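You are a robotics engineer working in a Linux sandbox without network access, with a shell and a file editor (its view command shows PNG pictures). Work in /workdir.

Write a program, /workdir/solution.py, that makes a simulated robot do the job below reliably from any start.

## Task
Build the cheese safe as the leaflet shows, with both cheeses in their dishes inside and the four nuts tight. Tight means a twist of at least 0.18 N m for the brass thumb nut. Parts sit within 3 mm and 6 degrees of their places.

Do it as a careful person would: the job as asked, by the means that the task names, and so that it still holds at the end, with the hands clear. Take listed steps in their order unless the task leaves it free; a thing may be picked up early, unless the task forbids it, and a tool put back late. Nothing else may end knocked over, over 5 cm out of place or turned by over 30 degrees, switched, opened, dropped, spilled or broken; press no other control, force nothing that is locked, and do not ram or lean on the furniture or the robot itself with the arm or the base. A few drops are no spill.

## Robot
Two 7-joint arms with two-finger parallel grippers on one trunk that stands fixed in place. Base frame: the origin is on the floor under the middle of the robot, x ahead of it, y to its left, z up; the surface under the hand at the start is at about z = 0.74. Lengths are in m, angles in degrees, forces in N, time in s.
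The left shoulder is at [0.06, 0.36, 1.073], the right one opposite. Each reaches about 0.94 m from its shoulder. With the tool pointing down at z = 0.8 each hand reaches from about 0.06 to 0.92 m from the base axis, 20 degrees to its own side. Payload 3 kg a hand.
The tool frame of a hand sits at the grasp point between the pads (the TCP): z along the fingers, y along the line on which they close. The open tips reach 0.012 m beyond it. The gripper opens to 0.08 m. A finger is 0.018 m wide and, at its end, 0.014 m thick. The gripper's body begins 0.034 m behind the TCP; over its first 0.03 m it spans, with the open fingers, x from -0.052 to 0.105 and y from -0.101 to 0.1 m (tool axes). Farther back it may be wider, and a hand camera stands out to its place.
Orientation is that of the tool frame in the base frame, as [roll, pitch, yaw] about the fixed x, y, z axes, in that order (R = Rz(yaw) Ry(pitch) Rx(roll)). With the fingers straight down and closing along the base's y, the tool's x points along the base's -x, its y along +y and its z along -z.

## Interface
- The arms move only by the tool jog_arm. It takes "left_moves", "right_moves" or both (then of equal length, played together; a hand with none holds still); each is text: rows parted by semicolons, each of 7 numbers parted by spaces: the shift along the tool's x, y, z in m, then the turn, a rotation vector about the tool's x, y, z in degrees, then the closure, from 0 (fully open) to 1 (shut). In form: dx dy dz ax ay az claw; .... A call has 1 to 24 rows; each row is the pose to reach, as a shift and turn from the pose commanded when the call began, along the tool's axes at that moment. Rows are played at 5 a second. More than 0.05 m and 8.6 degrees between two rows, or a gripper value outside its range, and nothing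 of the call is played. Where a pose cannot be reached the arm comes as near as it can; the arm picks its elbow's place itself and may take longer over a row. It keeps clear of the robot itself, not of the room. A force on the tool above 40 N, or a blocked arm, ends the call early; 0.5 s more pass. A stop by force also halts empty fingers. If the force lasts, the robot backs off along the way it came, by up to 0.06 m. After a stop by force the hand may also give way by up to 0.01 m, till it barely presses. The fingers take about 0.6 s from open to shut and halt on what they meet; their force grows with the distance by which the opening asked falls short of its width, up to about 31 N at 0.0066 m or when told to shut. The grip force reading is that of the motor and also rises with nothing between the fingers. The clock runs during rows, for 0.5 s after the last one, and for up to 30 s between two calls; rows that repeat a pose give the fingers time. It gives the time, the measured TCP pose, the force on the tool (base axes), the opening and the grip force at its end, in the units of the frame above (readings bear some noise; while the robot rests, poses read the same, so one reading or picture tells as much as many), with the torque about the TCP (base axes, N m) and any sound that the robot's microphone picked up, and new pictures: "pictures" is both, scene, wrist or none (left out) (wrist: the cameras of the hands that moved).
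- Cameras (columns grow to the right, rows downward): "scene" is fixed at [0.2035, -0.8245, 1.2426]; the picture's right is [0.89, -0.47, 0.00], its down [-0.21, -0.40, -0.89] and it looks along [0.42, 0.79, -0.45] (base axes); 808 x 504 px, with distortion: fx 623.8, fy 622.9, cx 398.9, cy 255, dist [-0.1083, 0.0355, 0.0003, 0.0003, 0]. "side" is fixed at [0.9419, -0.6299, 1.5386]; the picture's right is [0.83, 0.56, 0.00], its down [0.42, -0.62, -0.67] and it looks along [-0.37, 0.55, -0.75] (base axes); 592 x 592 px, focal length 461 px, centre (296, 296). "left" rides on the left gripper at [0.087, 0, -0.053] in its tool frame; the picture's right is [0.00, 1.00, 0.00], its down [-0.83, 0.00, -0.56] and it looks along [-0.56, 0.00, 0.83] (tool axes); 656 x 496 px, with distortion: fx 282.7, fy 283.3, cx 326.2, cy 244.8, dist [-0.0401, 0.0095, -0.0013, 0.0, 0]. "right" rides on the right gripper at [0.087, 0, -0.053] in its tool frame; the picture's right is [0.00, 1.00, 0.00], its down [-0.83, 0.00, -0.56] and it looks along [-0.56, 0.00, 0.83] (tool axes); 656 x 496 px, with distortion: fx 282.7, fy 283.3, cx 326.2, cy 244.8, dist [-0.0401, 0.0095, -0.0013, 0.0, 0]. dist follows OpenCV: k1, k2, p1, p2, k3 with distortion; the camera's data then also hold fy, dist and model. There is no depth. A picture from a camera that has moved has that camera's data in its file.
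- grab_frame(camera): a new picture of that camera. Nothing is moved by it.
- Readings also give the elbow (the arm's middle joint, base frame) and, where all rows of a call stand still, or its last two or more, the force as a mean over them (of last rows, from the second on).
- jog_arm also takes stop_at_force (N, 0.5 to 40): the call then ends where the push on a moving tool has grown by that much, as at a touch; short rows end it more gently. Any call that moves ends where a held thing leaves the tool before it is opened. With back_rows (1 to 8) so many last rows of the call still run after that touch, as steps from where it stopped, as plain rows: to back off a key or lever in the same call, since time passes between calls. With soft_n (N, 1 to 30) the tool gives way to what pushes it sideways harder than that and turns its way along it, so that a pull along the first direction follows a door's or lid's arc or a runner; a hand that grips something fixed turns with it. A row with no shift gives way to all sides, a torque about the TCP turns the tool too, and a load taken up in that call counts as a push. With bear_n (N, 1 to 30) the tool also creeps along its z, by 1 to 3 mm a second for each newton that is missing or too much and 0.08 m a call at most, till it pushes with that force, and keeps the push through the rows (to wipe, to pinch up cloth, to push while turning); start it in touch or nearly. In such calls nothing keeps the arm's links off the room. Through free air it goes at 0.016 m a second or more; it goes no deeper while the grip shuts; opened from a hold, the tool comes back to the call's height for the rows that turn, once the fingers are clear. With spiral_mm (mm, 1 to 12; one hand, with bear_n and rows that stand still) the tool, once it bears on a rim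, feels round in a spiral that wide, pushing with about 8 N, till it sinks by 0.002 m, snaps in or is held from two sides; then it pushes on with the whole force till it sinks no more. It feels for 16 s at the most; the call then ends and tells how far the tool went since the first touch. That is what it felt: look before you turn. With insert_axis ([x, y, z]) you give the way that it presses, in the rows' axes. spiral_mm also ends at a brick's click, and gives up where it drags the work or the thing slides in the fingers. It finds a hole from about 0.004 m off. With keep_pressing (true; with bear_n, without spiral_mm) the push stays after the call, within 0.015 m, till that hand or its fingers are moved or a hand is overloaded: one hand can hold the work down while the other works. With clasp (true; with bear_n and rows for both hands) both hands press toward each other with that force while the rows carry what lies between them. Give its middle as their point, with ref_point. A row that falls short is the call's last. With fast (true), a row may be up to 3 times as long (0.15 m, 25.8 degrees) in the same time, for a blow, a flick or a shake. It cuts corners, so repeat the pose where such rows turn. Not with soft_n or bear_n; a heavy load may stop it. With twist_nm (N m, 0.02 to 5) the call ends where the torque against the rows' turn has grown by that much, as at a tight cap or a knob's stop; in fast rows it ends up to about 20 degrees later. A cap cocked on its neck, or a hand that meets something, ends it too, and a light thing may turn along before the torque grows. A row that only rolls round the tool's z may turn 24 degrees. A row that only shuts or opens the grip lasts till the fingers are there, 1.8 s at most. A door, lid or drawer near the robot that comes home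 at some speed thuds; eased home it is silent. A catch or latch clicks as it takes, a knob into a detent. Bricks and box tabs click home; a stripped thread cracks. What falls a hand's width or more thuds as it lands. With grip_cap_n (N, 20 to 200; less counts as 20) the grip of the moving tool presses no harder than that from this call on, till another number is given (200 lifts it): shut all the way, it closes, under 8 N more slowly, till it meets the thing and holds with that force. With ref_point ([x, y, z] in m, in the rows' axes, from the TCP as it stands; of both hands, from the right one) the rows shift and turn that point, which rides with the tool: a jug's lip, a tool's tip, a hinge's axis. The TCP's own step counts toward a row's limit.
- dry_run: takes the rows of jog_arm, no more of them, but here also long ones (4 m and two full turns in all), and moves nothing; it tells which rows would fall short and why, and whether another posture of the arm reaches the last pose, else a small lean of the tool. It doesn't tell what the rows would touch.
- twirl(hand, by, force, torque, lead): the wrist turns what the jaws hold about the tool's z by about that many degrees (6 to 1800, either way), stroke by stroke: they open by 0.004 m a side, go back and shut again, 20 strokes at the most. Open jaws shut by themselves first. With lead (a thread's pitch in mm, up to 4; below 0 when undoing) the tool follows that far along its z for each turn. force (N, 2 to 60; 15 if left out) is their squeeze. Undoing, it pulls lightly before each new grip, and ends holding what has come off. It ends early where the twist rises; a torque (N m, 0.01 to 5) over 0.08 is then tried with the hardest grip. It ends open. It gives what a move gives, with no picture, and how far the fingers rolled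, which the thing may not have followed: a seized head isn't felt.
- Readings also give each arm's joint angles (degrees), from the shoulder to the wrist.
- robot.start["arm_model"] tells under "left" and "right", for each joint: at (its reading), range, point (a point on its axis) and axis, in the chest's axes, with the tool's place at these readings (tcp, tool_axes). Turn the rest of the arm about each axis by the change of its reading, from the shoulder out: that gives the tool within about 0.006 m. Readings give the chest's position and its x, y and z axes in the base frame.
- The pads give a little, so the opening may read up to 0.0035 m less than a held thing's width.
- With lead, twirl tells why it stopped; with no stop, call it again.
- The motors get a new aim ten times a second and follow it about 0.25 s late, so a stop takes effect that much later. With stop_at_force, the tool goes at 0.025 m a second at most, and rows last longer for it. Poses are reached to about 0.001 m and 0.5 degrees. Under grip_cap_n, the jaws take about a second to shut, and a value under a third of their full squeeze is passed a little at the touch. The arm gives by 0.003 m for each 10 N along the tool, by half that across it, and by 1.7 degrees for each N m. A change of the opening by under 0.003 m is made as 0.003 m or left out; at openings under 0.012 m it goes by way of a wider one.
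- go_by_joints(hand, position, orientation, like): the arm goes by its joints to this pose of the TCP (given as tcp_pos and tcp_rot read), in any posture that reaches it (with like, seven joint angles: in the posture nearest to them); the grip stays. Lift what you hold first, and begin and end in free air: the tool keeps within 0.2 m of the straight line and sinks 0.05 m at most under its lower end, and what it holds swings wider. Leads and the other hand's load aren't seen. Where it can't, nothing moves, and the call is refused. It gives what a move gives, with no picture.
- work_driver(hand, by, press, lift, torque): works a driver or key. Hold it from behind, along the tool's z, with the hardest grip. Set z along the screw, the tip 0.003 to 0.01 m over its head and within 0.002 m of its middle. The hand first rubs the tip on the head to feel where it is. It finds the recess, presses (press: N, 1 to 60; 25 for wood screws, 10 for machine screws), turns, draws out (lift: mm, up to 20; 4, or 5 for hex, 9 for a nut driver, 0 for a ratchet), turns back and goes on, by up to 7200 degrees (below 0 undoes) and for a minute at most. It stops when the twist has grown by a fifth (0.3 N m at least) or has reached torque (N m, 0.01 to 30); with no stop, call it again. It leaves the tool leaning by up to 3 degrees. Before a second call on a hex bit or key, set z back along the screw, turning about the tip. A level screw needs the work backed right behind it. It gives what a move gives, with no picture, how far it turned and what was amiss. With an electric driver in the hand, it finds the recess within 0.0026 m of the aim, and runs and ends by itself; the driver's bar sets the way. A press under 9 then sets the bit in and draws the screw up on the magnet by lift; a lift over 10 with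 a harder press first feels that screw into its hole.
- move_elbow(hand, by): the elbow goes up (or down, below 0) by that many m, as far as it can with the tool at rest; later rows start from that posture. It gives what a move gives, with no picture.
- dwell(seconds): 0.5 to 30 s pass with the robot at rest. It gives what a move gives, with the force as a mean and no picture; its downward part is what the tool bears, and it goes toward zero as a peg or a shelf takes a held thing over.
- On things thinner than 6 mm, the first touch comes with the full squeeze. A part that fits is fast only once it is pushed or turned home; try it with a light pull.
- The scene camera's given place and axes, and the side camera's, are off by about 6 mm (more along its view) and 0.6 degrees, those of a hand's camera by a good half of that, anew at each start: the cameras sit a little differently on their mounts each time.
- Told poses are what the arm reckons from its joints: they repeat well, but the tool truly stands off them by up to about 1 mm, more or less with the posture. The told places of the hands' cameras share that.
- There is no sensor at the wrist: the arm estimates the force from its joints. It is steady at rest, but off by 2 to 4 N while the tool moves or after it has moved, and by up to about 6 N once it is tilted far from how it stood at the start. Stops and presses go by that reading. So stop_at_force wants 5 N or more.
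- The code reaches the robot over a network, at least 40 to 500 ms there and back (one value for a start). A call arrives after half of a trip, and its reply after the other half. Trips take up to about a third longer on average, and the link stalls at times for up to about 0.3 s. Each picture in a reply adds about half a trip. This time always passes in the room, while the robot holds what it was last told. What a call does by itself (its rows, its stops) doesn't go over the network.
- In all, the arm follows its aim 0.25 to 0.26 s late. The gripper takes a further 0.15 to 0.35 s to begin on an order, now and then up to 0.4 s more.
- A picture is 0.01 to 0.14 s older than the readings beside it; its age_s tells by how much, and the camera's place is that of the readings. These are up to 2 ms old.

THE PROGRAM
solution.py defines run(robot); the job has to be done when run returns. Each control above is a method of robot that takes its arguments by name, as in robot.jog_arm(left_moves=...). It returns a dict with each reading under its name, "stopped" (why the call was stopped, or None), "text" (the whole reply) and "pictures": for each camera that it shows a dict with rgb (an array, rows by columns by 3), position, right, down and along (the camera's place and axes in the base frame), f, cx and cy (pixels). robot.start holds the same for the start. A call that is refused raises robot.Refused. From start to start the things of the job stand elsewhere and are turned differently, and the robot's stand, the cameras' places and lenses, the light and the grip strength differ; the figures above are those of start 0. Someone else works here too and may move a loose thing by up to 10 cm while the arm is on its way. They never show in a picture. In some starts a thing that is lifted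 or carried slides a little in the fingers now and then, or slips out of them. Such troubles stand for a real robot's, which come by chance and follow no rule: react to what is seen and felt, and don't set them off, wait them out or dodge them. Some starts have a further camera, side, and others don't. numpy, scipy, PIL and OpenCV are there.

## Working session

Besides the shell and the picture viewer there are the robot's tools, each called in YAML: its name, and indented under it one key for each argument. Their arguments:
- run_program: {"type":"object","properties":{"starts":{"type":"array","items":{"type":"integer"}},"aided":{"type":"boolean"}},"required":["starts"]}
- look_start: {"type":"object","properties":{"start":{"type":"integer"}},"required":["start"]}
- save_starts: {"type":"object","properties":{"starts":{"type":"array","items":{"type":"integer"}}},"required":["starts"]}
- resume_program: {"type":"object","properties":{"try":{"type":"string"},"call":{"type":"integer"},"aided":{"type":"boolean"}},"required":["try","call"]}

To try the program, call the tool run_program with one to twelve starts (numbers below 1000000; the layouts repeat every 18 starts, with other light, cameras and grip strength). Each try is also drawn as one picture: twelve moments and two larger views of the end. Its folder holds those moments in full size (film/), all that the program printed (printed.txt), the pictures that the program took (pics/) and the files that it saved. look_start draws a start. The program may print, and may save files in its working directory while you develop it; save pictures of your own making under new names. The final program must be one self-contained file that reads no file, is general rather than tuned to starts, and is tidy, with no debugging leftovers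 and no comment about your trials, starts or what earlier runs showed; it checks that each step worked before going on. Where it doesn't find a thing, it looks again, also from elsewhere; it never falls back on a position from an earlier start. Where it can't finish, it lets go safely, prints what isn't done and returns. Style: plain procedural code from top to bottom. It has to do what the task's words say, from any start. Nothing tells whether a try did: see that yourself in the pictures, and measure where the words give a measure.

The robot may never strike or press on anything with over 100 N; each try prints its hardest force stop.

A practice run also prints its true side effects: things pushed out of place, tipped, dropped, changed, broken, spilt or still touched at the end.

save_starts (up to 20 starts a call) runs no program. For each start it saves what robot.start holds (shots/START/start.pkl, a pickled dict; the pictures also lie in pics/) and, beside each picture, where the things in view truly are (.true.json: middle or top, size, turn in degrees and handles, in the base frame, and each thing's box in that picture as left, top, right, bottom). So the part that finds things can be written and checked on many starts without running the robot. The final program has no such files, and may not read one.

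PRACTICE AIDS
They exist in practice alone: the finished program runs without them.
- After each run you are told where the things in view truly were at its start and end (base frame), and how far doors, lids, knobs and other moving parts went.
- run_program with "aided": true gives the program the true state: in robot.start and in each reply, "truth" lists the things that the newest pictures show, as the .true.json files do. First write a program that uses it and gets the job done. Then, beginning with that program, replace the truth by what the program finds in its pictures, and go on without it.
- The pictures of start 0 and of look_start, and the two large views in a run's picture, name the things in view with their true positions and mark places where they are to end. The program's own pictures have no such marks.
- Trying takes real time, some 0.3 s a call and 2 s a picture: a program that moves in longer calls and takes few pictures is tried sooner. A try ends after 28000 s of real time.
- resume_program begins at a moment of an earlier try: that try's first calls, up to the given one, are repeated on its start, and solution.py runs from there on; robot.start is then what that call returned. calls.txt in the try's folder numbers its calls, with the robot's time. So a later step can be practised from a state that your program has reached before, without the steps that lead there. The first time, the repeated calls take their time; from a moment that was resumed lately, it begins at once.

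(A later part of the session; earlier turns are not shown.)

run_program:
  starts: [812,813,814,815,816,817,818,819,820,821,822,823]

```text
start 812: the program ran to its end; ended at 1308 s after 353 calls; force stops 0; side effects: none; picture: runs/047_start812/film.png
truly, at the start (base frame, m): cheese safe base middle [0.615, 0.044, 0.813], turned 102.0 degrees; corner post middle [0.369, 0.293, 0.802], turned -64.0 degrees; corner post middle [0.394, 0.241, 0.802], turned -64.0 degrees; corner post middle [0.42, 0.189, 0.802], turned 26.0 degrees; corner post middle [0.445, 0.137, 0.802], turned 116.0 degrees; gauze panel middle [0.596, 0.336, 0.798], turned -92.0 degrees; gauze panel middle [0.644, 0.335, 0.798], turned -92.0 degrees; gauze panel middle [0.692, 0.334, 0.798], turned -92.0 degrees; back board middle [0.74, 0.332, 0.798], turned -92.0 degrees; small cured cheese middle [0.417, -0.386, 0.759], turned -117.0 degrees; small cured cheese middle [0.475, -0.266, 0.759], turned 64.0 degrees; cheese safe roof middle [0.675, -0.363, 0.758], turned -21.0 degrees; brass thumb nut middle [0.497, -0.174, 0.748], turned 18.0 degrees; brass thumb nut middle [0.659, -0.198, 0.748], turned 68.0 degrees; brass thumb nut middle [0.731, -0.154, 0.748], turned 32.0 degrees; brass thumb nut middle [0.669, -0.141, 0.748], turned 165.0 degrees
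truly, at the end (base frame, m): cheese safe base middle [0.614, 0.044, 0.813], turned 102.0 degrees; corner post middle [0.679, 0.141, 0.812], turned -168.0 degrees; corner post middle [0.517, 0.108, 0.812], turned -80.0 degrees; corner post middle [0.55, -0.053, 0.812], turned 9.0 degrees; corner post middle [0.711, -0.021, 0.812], turned 104.0 degrees; gauze panel middle [0.631, -0.037, 0.814], turned -168.0 degrees; gauze panel middle [0.599, 0.124, 0.814], turned 12.0 degrees; gauze panel middle [0.694, 0.06, 0.814], turned -79.0 degrees; back board middle [0.534, 0.028, 0.814], turned -78.0 degrees; small cured cheese middle [0.621, 0.012, 0.783], turned -15.0 degrees; small cured cheese middle [0.607, 0.076, 0.783], turned 106.0 degrees; cheese safe roof middle [0.613, 0.043, 0.88], turned 102.0 degrees; brass thumb nut middle [0.678, 0.141, 0.88], turned -17.0 degrees; brass thumb nut middle [0.711, -0.02, 0.88], turned 78.0 degrees; brass thumb nut middle [0.517, 0.108, 0.88], turned 39.0 degrees; brass thumb nut middle [0.55, -0.053, 0.88], turned 116.0 degrees
The cheese safe is built.

END t=1308 calls 353 views 70 cpu 67

start 813: the program ran to its end; ended at 1479 s after 423 calls; force stops 0; side effects: none; picture: runs/047_start813/film.png
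truly, at the start (base frame, m): cheese safe base middle [0.688, -0.065, 0.813], turned -168.0 degrees; corner post middle [0.564, 0.272, 0.802], turned -95.0 degrees; corner post middle [0.559, 0.215, 0.802], turned -95.0 degrees; corner post middle [0.554, 0.157, 0.802], turned -5.0 degrees; corner post middle [0.549, 0.099, 0.802], turned 85.0 degrees; gauze panel middle [0.703, 0.226, 0.798], turned -94.0 degrees; gauze panel middle [0.751, 0.222, 0.798], turned -94.0 degrees; gauze panel middle [0.799, 0.219, 0.798], turned -94.0 degrees; back board middle [0.846, 0.215, 0.798], turned -94.0 degrees; small cured cheese middle [0.496, -0.018, 0.759], turned 61.0 degrees; small cured cheese middle [0.512, -0.327, 0.759], turned 125.0 degrees; cheese safe roof middle [0.756, -0.432, 0.758], turned -94.0 degrees; brass thumb nut middle [0.591, -0.245, 0.748], turned -172.0 degrees; brass thumb nut middle [0.704, -0.225, 0.748], turned 160.0 degrees; brass thumb nut middle [0.805, -0.24, 0.748], turned -141.0 degrees; brass thumb nut middle [0.858, 0.016, 0.748], turned -91.0 degrees
truly, at the end (base frame, m): cheese safe base middle [0.446, -0.067, 0.813], turned -168.0 degrees; corner post middle [0.544, -0.13, 0.812], turned 102.0 degrees; corner post middle [0.383, -0.165, 0.812], turned 11.0 degrees; corner post middle [0.349, -0.004, 0.812], turned -79.0 degrees; corner post middle [0.509, 0.03, 0.812], turned -168.0 degrees; gauze panel middle [0.463, -0.148, 0.814], turned -168.0 degrees; gauze panel middle [0.367, -0.085, 0.814], turned -78.0 degrees; gauze panel middle [0.526, -0.05, 0.814], turned -78.0 degrees; back board middle [0.429, 0.013, 0.814], turned -168.0 degrees; small cured cheese middle [0.479, -0.06, 0.783], turned 76.0 degrees; small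 cured cheese middle [0.415, -0.073, 0.783], turned 92.0 degrees; cheese safe roof middle [0.446, -0.066, 0.88], turned -168.0 degrees; brass thumb nut middle [0.544, -0.13, 0.88], turned -175.0 degrees; brass thumb nut middle [0.349, -0.003, 0.88], turned 171.0 degrees; brass thumb nut middle [0.383, -0.164, 0.88], turned -137.0 degrees; brass thumb nut middle [0.51, 0.031, 0.88], turned -92.0 degrees
The cheese safe is built.
[26] ease cheese lean 0 -> 0 cost 1.4
[54] ease nut lean 0 -> 0 cost 9.0
[59] find_again nut [856.   13.9 756. ]
[65]   -> True [838.   77.9 749.5] lean 0 []
[65] ease nut lean 0 -> 0 cost 10.0
[331] SLIP nut 4.3s [array([ 731.7, -210. , 1019.7])]
END t=1479 calls 423 views 84 cpu 101

start 814: the program ran to its end; ended at 1595 s after 415 calls; force stops 0; side effects: none; picture: runs/047_start814/film.png
truly, at the start (base frame, m): cheese safe base middle [0.744, 0.066, 0.813], turned -4.0 degrees; corner post middle [0.537, 0.359, 0.802], turned -76.0 degrees; corner post middle [0.551, 0.303, 0.802], turned -76.0 degrees; corner post middle [0.565, 0.246, 0.802], turned 14.0 degrees; corner post middle [0.579, 0.19, 0.802], turned 104.0 degrees; gauze panel middle [0.686, 0.313, 0.798], turned -92.0 degrees; gauze panel middle [0.734, 0.311, 0.798], turned -92.0 degrees; gauze panel middle [0.782, 0.309, 0.798], turned -92.0 degrees; back board middle [0.83, 0.308, 0.798], turned -92.0 degrees; small cured cheese middle [0.624, -0.17, 0.759], turned -178.0 degrees; small cured cheese middle [0.524, -0.374, 0.759], turned 129.0 degrees; cheese safe roof middle [0.894, -0.41, 0.758], turned 91.0 degrees; brass thumb nut middle [0.466, -0.104, 0.748], turned -179.0 degrees; brass thumb nut middle [0.706, -0.158, 0.748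], turned 22.0 degrees; brass thumb nut middle [0.815, -0.222, 0.748], turned 15.0 degrees; brass thumb nut middle [0.581, 0.039, 0.748], turned -139.0 degrees
truly, at the end (base frame, m): cheese safe base middle [0.585, 0.026, 0.813], turned -4.0 degrees; corner post middle [0.661, -0.062, 0.812], turned 89.0 degrees; corner post middle [0.509, 0.114, 0.812], turned -94.0 degrees; corner post middle [0.497, -0.051, 0.812], turned -5.0 degrees; corner post middle [0.673, 0.103, 0.812], turned 176.0 degrees; gauze panel middle [0.58, -0.057, 0.814], turned -4.0 degrees; gauze panel middle [0.667, 0.02, 0.814], turned -94.0 degrees; gauze panel middle [0.503, 0.032, 0.814], turned -94.0 degrees; back board middle [0.592, 0.109, 0.814], turned -4.0 degrees; small cured cheese middle [0.618, 0.024, 0.783], turned -167.0 degrees; small cured cheese middle [0.553, 0.029, 0.783], turned 80.0 degrees; cheese safe roof middle [0.586, 0.025, 0.88], turned 176.0 degrees; brass thumb nut middle [0.509, 0.114, 0.88], turned -93.0 degrees; brass thumb nut middle [0.661, -0.061, 0.88], turned 2.0 degrees; brass thumb nut middle [0.672, 0.102, 0.88], turned 9.0 degrees; brass thumb nut middle [0.498, -0.05, 0.88], turned -11.0 degrees
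The cheese safe is built.
[26] ease nut lean 0 -> 0 cost 4.0
[65] ease nut lean 0 -> 0 cost 5.7
[269]   insert roof False [ 0.4  0.1 24.2] [-0.6 -2.4 -1.4]
[276] jog_arm STOPPED stopped in row 2 (right hand): it sank and bears again, or is held from two sides; the commanded pose is now the measured one
[292]   insert nut False [0.7 0.4 7.9] [-0.7 -0.7  1.8]
END t=1595 calls 415 views 79 cpu 80

start 815: the program ran to its end; ended at 1384 s after 387 calls; force stops 0; side effects: none; picture: runs/047_start815/film.png
truly, at the start (base frame, m): cheese safe base middle [0.693, 0.042, 0.813], turned -13.0 degrees; corner post middle [0.411, 0.375, 0.802], turned -87.0 degrees; corner post middle [0.413, 0.317, 0.802], turned -87.0 degrees; corner post middle [0.416, 0.259, 0.802], turned 3.0 degrees; corner post middle [0.419, 0.201, 0.802], turned 93.0 degrees; gauze panel middle [0.651, 0.31, 0.798], turned -101.0 degrees; gauze panel middle [0.698, 0.3, 0.798], turned -101.0 degrees; gauze panel middle [0.745, 0.291, 0.798], turned -101.0 degrees; back board middle [0.793, 0.281, 0.798], turned -101.0 degrees; small cured cheese middle [0.397, -0.084, 0.759], turned -46.0 degrees; small cured cheese middle [0.61, -0.171, 0.759], turned 95.0 degrees; cheese safe roof middle [0.719, -0.374, 0.758], turned 145.0 degrees; brass thumb nut middle [0.522, -0.1, 0.748], turned 34.0 degrees; brass thumb nut middle [0.341, -0.369, 0.748], turned -80.0 degrees; brass thumb nut middle [0.731, -0.113, 0.748], turned -61.0 degrees; brass thumb nut middle [0.53, 0.186, 0.748], turned -129.0 degrees
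truly, at the end (base frame, m): cheese safe base middle [0.555, 0.062, 0.813], turned -14.0 degrees; corner post middle [0.615, -0.037, 0.812], turned 74.0 degrees; corner post middle [0.494, 0.161, 0.812], turned -104.0 degrees; corner post middle [0.456, 0.002, 0.812], turned -14.0 degrees; corner post middle [0.654, 0.123, 0.812], turned 167.0 degrees; gauze panel middle [0.536, -0.017, 0.814], turned -13.0 degrees; gauze panel middle [0.635, 0.043, 0.814], turned -103.0 degrees; gauze panel middle [0.476, 0.082, 0.814], turned -103.0 degrees; back board middle [0.574, 0.141, 0.814], turned -14.0 degrees; small cured cheese middle [0.588, 0.056, 0.783], turned -44.0 degrees; small cured cheese middle [0.524, 0.07, 0.783], turned -159.0 degrees; cheese safe roof middle [0.556, 0.062, 0.88], turned -14.0 degrees; brass thumb nut middle [0.615, -0.037, 0.88], turned 2.0 degrees; brass thumb nut middle [0.456, 0.002, 0.88], turned -65.0 degrees; brass thumb nut middle [0.494, 0.161, 0.88], turned -112.0 degrees; brass thumb nut middle [0.654, 0.123, 0.88], turned -113.0 degrees
The cheese safe is built.
[26] ease nut lean 0 -> 0 cost 5.1
[288]   insert nut False [ 0.3 -0.3  6.6] [-1.6  0.2 -0.2]
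END t=1384 calls 387 views 75 cpu 75

start 816: the program ran to its end; ended at 1463 s after 400 calls; force stops 0; side effects: none; picture: runs/047_start816/film.png
truly, at the start (base frame, m): cheese safe base middle [0.723, 0.225, 0.813], turned -89.0 degrees; corner post middle [0.619, 0.593, 0.802], turned -95.0 degrees; corner post middle [0.614, 0.535, 0.802], turned -95.0 degrees; corner post middle [0.609, 0.477, 0.802], turned -5.0 degrees; corner post middle [0.604, 0.419, 0.802], turned 85.0 degrees; gauze panel middle [0.709, 0.492, 0.798], turned -101.0 degrees; gauze panel middle [0.756, 0.483, 0.798], turned -101.0 degrees; gauze panel middle [0.803, 0.473, 0.798], turned -101.0 degrees; back board middle [0.85, 0.464, 0.798], turned -101.0 degrees; small cured cheese middle [0.492, -0.275, 0.759], turned 16.0 degrees; small cured cheese middle [0.576, 0.067, 0.759], turned -141.0 degrees; cheese safe roof middle [0.76, -0.203, 0.758], turned -85.0 degrees; brass thumb nut middle [0.655, -0.39, 0.748], turned -24.0 degrees; brass thumb nut middle [0.615, -0.217, 0.748], turned -55.0 degrees; brass thumb nut middle [0.78, 0.089, 0.748], turned 140.0 degrees; brass thumb nut middle [0.752, 0.036, 0.748], turned -96.0 degrees
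truly, at the end (base frame, m): cheese safe base middle [0.522, 0.086, 0.813], turned -88.0 degrees; corner post middle [0.6, 0.171, 0.812], turned -177.0 degrees; corner post middle [0.436, 0.165, 0.812], turned -88.0 degrees; corner post middle [0.443, 0.001, 0.812], turned 2.0 degrees; corner post middle [0.607, 0.007, 0.812], turned 92.0 degrees; gauze panel middle [0.525, 0.004, 0.814], turned 2.0 degrees; gauze panel middle [0.519, 0.168, 0.814], turned 2.0 degrees; gauze panel middle [0.603, 0.09, 0.814], turned -88.0 degrees; back board middle [0.44, 0.084, 0.814], turned -88.0 degrees; small cured cheese middle [0.523, 0.054, 0.783], turned -42.0 degrees; small cured cheese middle [0.52, 0.12, 0.783], turned -138.0 degrees; cheese safe roof middle [0.522, 0.085, 0.88], turned -87.0 degrees; brass thumb nut middle [0.443, 0.001, 0.88], turned -6.0 degrees; brass thumb nut middle [0.607, 0.007, 0.88], turned -59.0 degrees; brass thumb nut middle [0.601, 0.171, 0.88], turned 83.0 degrees; brass thumb nut middle [0.437, 0.165, 0.88], turned -154.0 degrees
The cheese safe is built.
[26] ease cheese lean 0 -> 0 cost 1.5
[43] ease nut lean 0 -> 0 cost 6.1
[300]   insert nut False [-0.1  0.   7.2] [-0.5 -1.3  1.7]
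END t=1463 calls 400 views 77 cpu 77

start 817: the program ran to its end; ended at 1321 s after 375 calls; force stops 0; side effects: none; picture: runs/047_start817/film.png
truly, at the start (base frame, m): cheese safe base middle [0.564, 0.104, 0.813], turned 172.0 degrees; corner post middle [0.432, 0.473, 0.802], turned -75.0 degrees; corner post middle [0.446, 0.417, 0.802], turned -75.0 degrees; corner post middle [0.461, 0.361, 0.802], turned 15.0 degrees; corner post middle [0.476, 0.305, 0.802], turned 105.0 degrees; gauze panel middle [0.597, 0.356, 0.798], turned -88.0 degrees; gauze panel middle [0.645, 0.357, 0.798], turned -88.0 degrees; gauze panel middle [0.693, 0.359, 0.798], turned -88.0 degrees; back board middle [0.741, 0.361, 0.798], turned -88.0 degrees; small cured cheese middle [0.624, -0.383, 0.759], turned -29.0 degrees; small cured cheese middle [0.37, -0.183, 0.759], turned -86.0 degrees; cheese safe roof middle [0.67, -0.197, 0.758], turned -81.0 degrees; brass thumb nut middle [0.451, -0.365, 0.748], turned -176.0 degrees; brass thumb nut middle [0.407, -0.264, 0.748], turned -87.0 degrees; brass thumb nut middle [0.475, -0.072, 0.748], turned 129.0 degrees; brass thumb nut middle [0.864, 0.29, 0.748], turned -99.0 degrees
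truly, at the end (base frame, m): cheese safe base middle [0.503, 0.103, 0.813], turned 172.0 degrees; corner post middle [0.596, 0.173, 0.812], turned 172.0 degrees; corner post middle [0.433, 0.196, 0.812], turned -98.0 degrees; corner post middle [0.411, 0.033, 0.812], turned -8.0 degrees; corner post middle [0.574, 0.011, 0.812], turned 81.0 degrees; gauze panel middle [0.493, 0.023, 0.814], turned -8.0 degrees; gauze panel middle [0.585, 0.092, 0.814], turned -98.0 degrees; gauze panel middle [0.423, 0.114, 0.814], turned -98.0 degrees; back board middle [0.515, 0.184, 0.814], turned -8.0 degrees; small cured cheese middle [0.472, 0.107, 0.783], turned 98.0 degrees; small cured cheese middle [0.536, 0.099, 0.783], turned -64.0 degrees; cheese safe roof middle [0.504, 0.104, 0.88], turned -8.0 degrees; brass thumb nut middle [0.573, 0.01, 0.88], turned -171.0 degrees; brass thumb nut middle [0.596, 0.173, 0.88], turned -22.0 degrees; brass thumb nut middle [0.411, 0.034, 0.88], turned 111.0 degrees; brass thumb nut middle [0.434, 0.196, 0.88], turned 177.0 degrees
The cheese safe is built.
[270]   insert nut False [0.7 0.6 6.8] [-1.2  0.7  0.7]
[327]   insert nut False [ 0.2 -0.1  7.2] [-0.4  0.6 -0.8]
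END t=1321 calls 375 views 74 cpu 71

start 818: the program ran to its end; ended at 1349 s after 374 calls; force stops 0; side effects: none; picture: runs/047_start818/film.png
truly, at the start (base frame, m): cheese safe base middle [0.411, 0.037, 0.813], turned 110.0 degrees; corner post middle [0.442, 0.409, 0.802], turned -90.0 degrees; corner post middle [0.442, 0.351, 0.802], turned -90.0 degrees; corner post middle [0.441, 0.293, 0.802], turned 0.0 degrees; corner post middle [0.441, 0.235, 0.802], turned 90.0 degrees; gauze panel middle [0.633, 0.308, 0.798], turned -118.0 degrees; gauze panel middle [0.676, 0.286, 0.798], turned -118.0 degrees; gauze panel middle [0.718, 0.264, 0.798], turned -118.0 degrees; back board middle [0.761, 0.242, 0.798], turned -118.0 degrees; small cured cheese middle [0.684, 0.071, 0.759], turned -109.0 degrees; small cured cheese middle [0.467, -0.361, 0.759], turned 70.0 degrees; cheese safe roof middle [0.659, -0.282, 0.758], turned -100.0 degrees; brass thumb nut middle [0.64, -0.449, 0.748], turned 22.0 degrees; brass thumb nut middle [0.358, -0.157, 0.748], turned -41.0 degrees; brass thumb nut middle [0.728, -0.126, 0.748], turned -31.0 degrees; brass thumb nut middle [0.635, -0.027, 0.748], turned -93.0 degrees
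truly, at the end (base frame, m): cheese safe base middle [0.41, 0.038, 0.813], turned 110.0 degrees; corner post middle [0.305, 0.088, 0.812], turned -74.0 degrees; corner post middle [0.46, 0.142, 0.812], turned -160.0 degrees; corner post middle [0.36, -0.067, 0.812], turned 20.0 degrees; corner post middle [0.515, -0.012, 0.812], turned 110.0 degrees; gauze panel middle [0.383, 0.114, 0.814], turned -161.0 degrees; gauze panel middle [0.438, -0.04, 0.814], turned -161.0 degrees; gauze panel middle [0.333, 0.01, 0.814], turned -70.0 degrees; back board middle [0.488, 0.065, 0.814], turned -70.0 degrees; small cured cheese middle [0.422, 0.007, 0.783], turned 165.0 degrees; small cured cheese middle [0.4, 0.069, 0.783], turned 152.0 degrees; cheese safe roof middle [0.411, 0.037, 0.88], turned -70.0 degrees; brass thumb nut middle [0.361, -0.067, 0.88], turned 66.0 degrees; brass thumb nut middle [0.46, 0.143, 0.88], turned -81.0 degrees; brass thumb nut middle [0.515, -0.012, 0.88], turned -15.0 degrees; brass thumb nut middle [0.306, 0.088, 0.88], turned -157.0 degrees
The cheese safe is built.
[49] find_again cheese [ 466.9 -359.9  778. ]
[58]   -> True [ 496.1 -442.3  758.5] lean 0 []
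[233]   insert roof False [ 0.4  0.1 24.5] [-1.1  0.4 -2.3]
END t=1349 calls 374 views 75 cpu 77

start 819: the program ran to its end; ended at 1489 s after 417 calls; force stops 0; side effects: none; picture: runs/047_start819/film.png
truly, at the start (base frame, m): cheese safe base middle [0.637, 0.106, 0.813], turned -75.0 degrees; corner post middle [0.425, 0.414, 0.802], turned -85.0 degrees; corner post middle [0.429, 0.357, 0.802], turned -85.0 degrees; corner post middle [0.434, 0.299, 0.802], turned 5.0 degrees; corner post middle [0.439, 0.241, 0.802], turned 95.0 degrees; gauze panel middle [0.636, 0.346, 0.798], turned -87.0 degrees; gauze panel middle [0.684, 0.348, 0.798], turned -87.0 degrees; gauze panel middle [0.732, 0.351, 0.798], turned -87.0 degrees; back board middle [0.78, 0.353, 0.798], turned -87.0 degrees; small cured cheese middle [0.443, 0.128, 0.759], turned -105.0 degrees; small cured cheese middle [0.689, -0.321, 0.759], turned 135.0 degrees; cheese safe roof middle [0.723, -0.147, 0.758], turned -91.0 degrees; brass thumb nut middle [0.423, -0.282, 0.748], turned -151.0 degrees; brass thumb nut middle [0.415, -0.017, 0.748], turned 33.0 degrees; brass thumb nut middle [0.797, 0.065, 0.748], turned -175.0 degrees; brass thumb nut middle [0.844, 0.358, 0.748], turned -55.0 degrees
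truly, at the end (base frame, m): cheese safe base middle [0.555, 0.067, 0.813], turned -76.0 degrees; corner post middle [0.614, 0.167, 0.812], turned -166.0 degrees; corner post middle [0.455, 0.126, 0.812], turned -75.0 degrees; corner post middle [0.496, -0.033, 0.812], turned 14.0 degrees; corner post middle [0.655, 0.008, 0.812], turned 104.0 degrees; gauze panel middle [0.575, -0.012, 0.814], turned -165.0 degrees; gauze panel middle [0.535, 0.147, 0.814], turned 14.0 degrees; gauze panel middle [0.476, 0.047, 0.814], turned -75.0 degrees; back board middle [0.635, 0.087, 0.814], turned -76.0 degrees; small cured cheese middle [0.547, 0.098, 0.783], turned -61.0 degrees; small cured cheese middle [0.563, 0.034, 0.783], turned 104.0 degrees; cheese safe roof middle [0.556, 0.067, 0.88], turned -76.0 degrees; brass thumb nut middle [0.496, -0.033, 0.88], turned -88.0 degrees; brass thumb nut middle [0.455, 0.126, 0.88], turned 65.0 degrees; brass thumb nut middle [0.614, 0.166, 0.88], turned 107.0 degrees; brass thumb nut middle [0.655, 0.008, 0.88], turned -168.0 degrees
The cheese safe is built.
[27] ease cheese lean 0 -> 0 cost 2.2
[55] ease nut lean 0 -> 0 cost 4.7
[299] SLIP nut 4.2s [array([ 379.3, -148.5, 1015.1])]
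[302] find_again nut [ 379.5 -148.9 1015.9]
[309]   -> True [ 308.5 -165.1  747.2] lean 0 []
[321]   insert nut False [ 0.5 -0.2  6.3] [-1.   1.7  1.1]
END t=1489 calls 417 views 80 cpu 93

start 820: the program ran to its end; ended at 1560 s after 407 calls; force stops 0; side effects: none; picture: runs/047_start820/film.png
truly, at the start (base frame, m): cheese safe base middle [0.683, -0.02, 0.813], turned -94.0 degrees; corner post middle [0.541, 0.367, 0.802], turned -75.0 degrees; corner post middle [0.557, 0.312, 0.802], turned -75.0 degrees; corner post middle [0.572, 0.256, 0.802], turned 15.0 degrees; corner post middle [0.587, 0.2, 0.802], turned 105.0 degrees; gauze panel middle [0.745, 0.29, 0.798], turned -111.0 degrees; gauze panel middle [0.789, 0.273, 0.798], turned -111.0 degrees; gauze panel middle [0.834, 0.255, 0.798], turned -111.0 degrees; back board middle [0.879, 0.238, 0.798], turned -111.0 degrees; small cured cheese middle [0.472, -0.055, 0.759], turned 163.0 degrees; small cured cheese middle [0.551, -0.267, 0.759], turned 9.0 degrees; cheese safe roof middle [0.753, -0.285, 0.758], turned -85.0 degrees; brass thumb nut middle [0.615, -0.478, 0.748], turned 168.0 degrees; brass thumb nut middle [0.801, -0.462, 0.748], turned -121.0 degrees; brass thumb nut middle [0.9, -0.173, 0.748], turned 30.0 degrees; brass thumb nut middle [0.844, -0.127, 0.748], turned -50.0 degrees
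truly, at the end (base frame, m): cheese safe base middle [0.562, 0.039, 0.813], turned -94.0 degrees; corner post middle [0.639, -0.049, 0.812], turned 86.0 degrees; corner post middle [0.486, 0.126, 0.812], turned -94.0 degrees; corner post middle [0.475, -0.038, 0.812], turned -4.0 degrees; corner post middle [0.65, 0.115, 0.812], turned 176.0 degrees; gauze panel middle [0.557, -0.044, 0.814], turned -4.0 degrees; gauze panel middle [0.569, 0.119, 0.814], turned -4.0 degrees; gauze panel middle [0.644, 0.033, 0.814], turned -94.0 degrees; back board middle [0.481, 0.044, 0.814], turned -94.0 degrees; small cured cheese middle [0.565, 0.071, 0.783], turned 174.0 degrees; small cured cheese middle [0.56, 0.006, 0.783], turned -50.0 degrees; cheese safe roof middle [0.563, 0.038, 0.88], turned -94.0 degrees; brass thumb nut middle [0.639, -0.048, 0.88], turned 164.0 degrees; brass thumb nut middle [0.486, 0.126, 0.88], turned -105.0 degrees; brass thumb nut middle [0.649, 0.115, 0.88], turned -107.0 degrees; brass thumb nut middle [0.475, -0.038, 0.88], turned -23.0 degrees
The cheese safe is built.
[26] ease cheese lean 0 -> 0 cost 1.8
[53] ease nut lean 0 -> 0 cost 8.2
[248] find_again roof [ 753.4 -285.3  748.8]
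[255]   -> True [ 677.8 -232.2  743.5] lean 0 []
[308]   insert nut False [ 0.4 -0.1  6.8] [-0.1  1.3 -1.6]
END t=1560 calls 407 views 82 cpu 83

start 821: the program ran to its end; ended at 1383 s after 360 calls; force stops 0; side effects: none; picture: runs/047_start821/film.png
truly, at the start (base frame, m): cheese safe base middle [0.486, 0.017, 0.813], turned -108.0 degrees; corner post middle [0.421, 0.378, 0.802], turned -63.0 degrees; corner post middle [0.447, 0.327, 0.802], turned -63.0 degrees; corner post middle [0.474, 0.275, 0.802], turned 27.0 degrees; corner post middle [0.5, 0.224, 0.802], turned 117.0 degrees; gauze panel middle [0.659, 0.272, 0.798], turned -98.0 degrees; gauze panel middle [0.707, 0.265, 0.798], turned -98.0 degrees; gauze panel middle [0.754, 0.258, 0.798], turned -98.0 degrees; back board middle [0.802, 0.251, 0.798], turned -98.0 degrees; small cured cheese middle [0.8, 0.033, 0.759], turned 5.0 degrees; small cured cheese middle [0.486, -0.249, 0.759], turned 84.0 degrees; cheese safe roof middle [0.672, -0.357, 0.758], turned -88.0 degrees; brass thumb nut middle [0.418, -0.178, 0.748], turned -75.0 degrees; brass thumb nut middle [0.682, -0.146, 0.748], turned 121.0 degrees; brass thumb nut middle [0.688, 0.048, 0.748], turned 117.0 degrees; brass thumb nut middle [0.721, -0.086, 0.748], turned 118.0 degrees
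truly, at the end (base frame, m): cheese safe base middle [0.485, 0.016, 0.813], turned -108.0 degrees; corner post middle [0.539, -0.087, 0.812], turned 73.0 degrees; corner post middle [0.432, 0.118, 0.812], turned -108.0 degrees; corner post middle [0.382, -0.038, 0.812], turned -18.0 degrees; corner post middle [0.589, 0.069, 0.812], turned 163.0 degrees; gauze panel middle [0.461, -0.063, 0.814], turned -18.0 degrees; gauze panel middle [0.511, 0.093, 0.814], turned -18.0 degrees; gauze panel middle [0.563, -0.01, 0.814], turned -108.0 degrees; back board middle [0.408, 0.04, 0.814], turned -108.0 degrees; small cured cheese middle [0.476, -0.015, 0.783], turned -73.0 degrees; small cured cheese middle [0.495, 0.046, 0.783], turned 96.0 degrees; cheese safe roof middle [0.486, 0.015, 0.88], turned -108.0 degrees; brass thumb nut middle [0.432, 0.119, 0.88], turned -75.0 degrees; brass thumb nut middle [0.539, -0.087, 0.88], turned 106.0 degrees; brass thumb nut middle [0.588, 0.069, 0.88], turned -143.0 degrees; brass thumb nut middle [0.382, -0.038, 0.88], turned 79.0 degrees
The cheese safe is built.
[260]   insert nut False [ 0.5 -0.2  6.8] [-0.9  0.9 -0.8]
END t=1383 calls 360 views 70 cpu 68

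start 822: the program ran to its end; ended at 1324 s after 360 calls; force stops 0; side effects: none; picture: runs/047_start822/film.png
truly, at the start (base frame, m): cheese safe base middle [0.587, 0.098, 0.813], turned -5.0 degrees; corner post middle [0.57, 0.434, 0.802], turned -87.0 degrees; corner post middle [0.573, 0.376, 0.802], turned -87.0 degrees; corner post middle [0.575, 0.318, 0.802], turned 3.0 degrees; corner post middle [0.578, 0.26, 0.802], turned 93.0 degrees; gauze panel middle [0.695, 0.345, 0.798], turned -73.0 degrees; gauze panel middle [0.74, 0.359, 0.798], turned -73.0 degrees; gauze panel middle [0.786, 0.373, 0.798], turned -73.0 degrees; back board middle [0.832, 0.387, 0.798], turned -73.0 degrees; small cured cheese middle [0.554, -0.173, 0.759], turned 90.0 degrees; small cured cheese middle [0.572, -0.34, 0.759], turned 51.0 degrees; cheese safe roof middle [0.765, -0.17, 0.758], turned -92.0 degrees; brass thumb nut middle [0.459, -0.113, 0.748], turned 123.0 degrees; brass thumb nut middle [0.455, -0.183, 0.748], turned 73.0 degrees; brass thumb nut middle [0.838, 0.132, 0.748], turned -66.0 degrees; brass thumb nut middle [0.58, -0.109, 0.748], turned -178.0 degrees
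truly, at the end (base frame, m): cheese safe base middle [0.507, 0.097, 0.813], turned -4.0 degrees; corner post middle [0.595, 0.173, 0.812], turned 176.0 degrees; corner post middle [0.431, 0.185, 0.812], turned -96.0 degrees; corner post middle [0.42, 0.021, 0.812], turned -4.0 degrees; corner post middle [0.583, 0.009, 0.812], turned 85.0 degrees; gauze panel middle [0.502, 0.016, 0.814], turned -4.0 degrees; gauze panel middle [0.589, 0.091, 0.814], turned -94.0 degrees; gauze panel middle [0.426, 0.104, 0.814], turned -94.0 degrees; back board middle [0.514, 0.179, 0.814], turned -4.0 degrees; small cured cheese middle [0.476, 0.1, 0.783], turned -154.0 degrees; small cured cheese middle [0.54, 0.093, 0.783], turned 76.0 degrees; cheese safe roof middle [0.509, 0.097, 0.88], turned -4.0 degrees; brass thumb nut middle [0.432, 0.185, 0.88], turned 124.0 degrees; brass thumb nut middle [0.595, 0.173, 0.88], turned 49.0 degrees; brass thumb nut middle [0.419, 0.021, 0.88], turned -161.0 degrees; brass thumb nut middle [0.583, 0.009, 0.88], turned 167.0 degrees
The cheese safe is built.

END t=1324 calls 360 views 71 cpu 70

start 823: the program ran to its end; ended at 1685 s after 444 calls; force stops 0; side effects: none; picture: runs/047_start823/film.png
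truly, at the start (base frame, m): cheese safe base middle [0.614, -0.045, 0.813], turned -82.0 degrees; corner post middle [0.466, 0.309, 0.802], turned -67.0 degrees; corner post middle [0.489, 0.256, 0.802], turned -67.0 degrees; corner post middle [0.512, 0.203, 0.802], turned 23.0 degrees; corner post middle [0.534, 0.149, 0.802], turned 113.0 degrees; gauze panel middle [0.657, 0.273, 0.798], turned -93.0 degrees; gauze panel middle [0.705, 0.271, 0.798], turned -93.0 degrees; gauze panel middle [0.753, 0.268, 0.798], turned -93.0 degrees; back board middle [0.801, 0.266, 0.798], turned -93.0 degrees; small cured cheese middle [0.425, -0.067, 0.759], turned 44.0 degrees; small cured cheese middle [0.436, -0.255, 0.759], turned -109.0 degrees; cheese safe roof middle [0.621, -0.283, 0.758], turned -87.0 degrees; brass thumb nut middle [0.46, -0.425, 0.748], turned 92.0 degrees; brass thumb nut middle [0.387, -0.35, 0.748], turned -33.0 degrees; brass thumb nut middle [0.799, -0.158, 0.748], turned 16.0 degrees; brass thumb nut middle [0.783, 0.015, 0.748], turned -98.0 degrees
truly, at the end (base frame, m): cheese safe base middle [0.556, -0.045, 0.813], turned -83.0 degrees; corner post middle [0.648, -0.117, 0.812], turned 96.0 degrees; corner post middle [0.485, -0.137, 0.812], turned 8.0 degrees; corner post middle [0.465, 0.026, 0.812], turned -81.0 degrees; corner post middle [0.628, 0.047, 0.812], turned -174.0 degrees; gauze panel middle [0.567, -0.126, 0.814], turned -173.0 degrees; gauze panel middle [0.546, 0.036, 0.814], turned 7.0 degrees; gauze panel middle [0.476, -0.056, 0.814], turned -83.0 degrees; back board middle [0.638, -0.036, 0.814], turned -83.0 degrees; small cured cheese middle [0.552, -0.013, 0.783], turned 141.0 degrees; small cured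 cheese middle [0.561, -0.078, 0.783], turned -56.0 degrees; cheese safe roof middle [0.556, -0.046, 0.88], turned -83.0 degrees; brass thumb nut middle [0.485, -0.137, 0.88], turned 135.0 degrees; brass thumb nut middle [0.465, 0.026, 0.88], turned 2.0 degrees; brass thumb nut middle [0.648, -0.117, 0.88], turned 44.0 degrees; brass thumb nut middle [0.628, 0.046, 0.88], turned -47.0 degrees
The cheese safe is built.
[28] ease cheese lean 0 -> 0 cost 1.7
[57] ease nut lean 0 -> 0 cost 5.5
[117] SLIP post 1.7s [array([534.7, 148.7, 876.8])]
[120] grasp failed post
[120] find_again post [534.3 148.4 852. ]
[127]   -> True [534.4 149.8 801.6] lean 0 []
END t=1685 calls 444 views 87 cpu 97
```

```bash
cd /workdir && cat dev/build.sh && dev/build.sh && wc -l solution.py && diff solution.py clean_candidate_a.txt && echo same && python -c "import ast;ast.parse(open('solution.py').read())" && grep -n "open(\|pickle\|truth\|imwrite" solution.py | head
```

```text
#!/bin/bash
# build.sh            -> clean solution.py
# build.sh dev [checkpoint.pkl] [extra.py] -> with dev tail
cd /workdir; cat src/*.py > solution.py
if [ "$1" = dev ]; then cat dev/tail.py >> solution.py; shift
 for a in "$@"; do case $a in
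  *.pkl) python3 -c "import sys,base64,zlib;print('RESUME=%r'%base64.b64encode(zlib.compress(open('$a','rb').read())).decode())" >> solution.py;;
  *.py) cat $a >> solution.py;; esac; done
fi
python3 -m py_compile solution.py && wc -l solution.py
2146 solution.py
2146 solution.py
same
```

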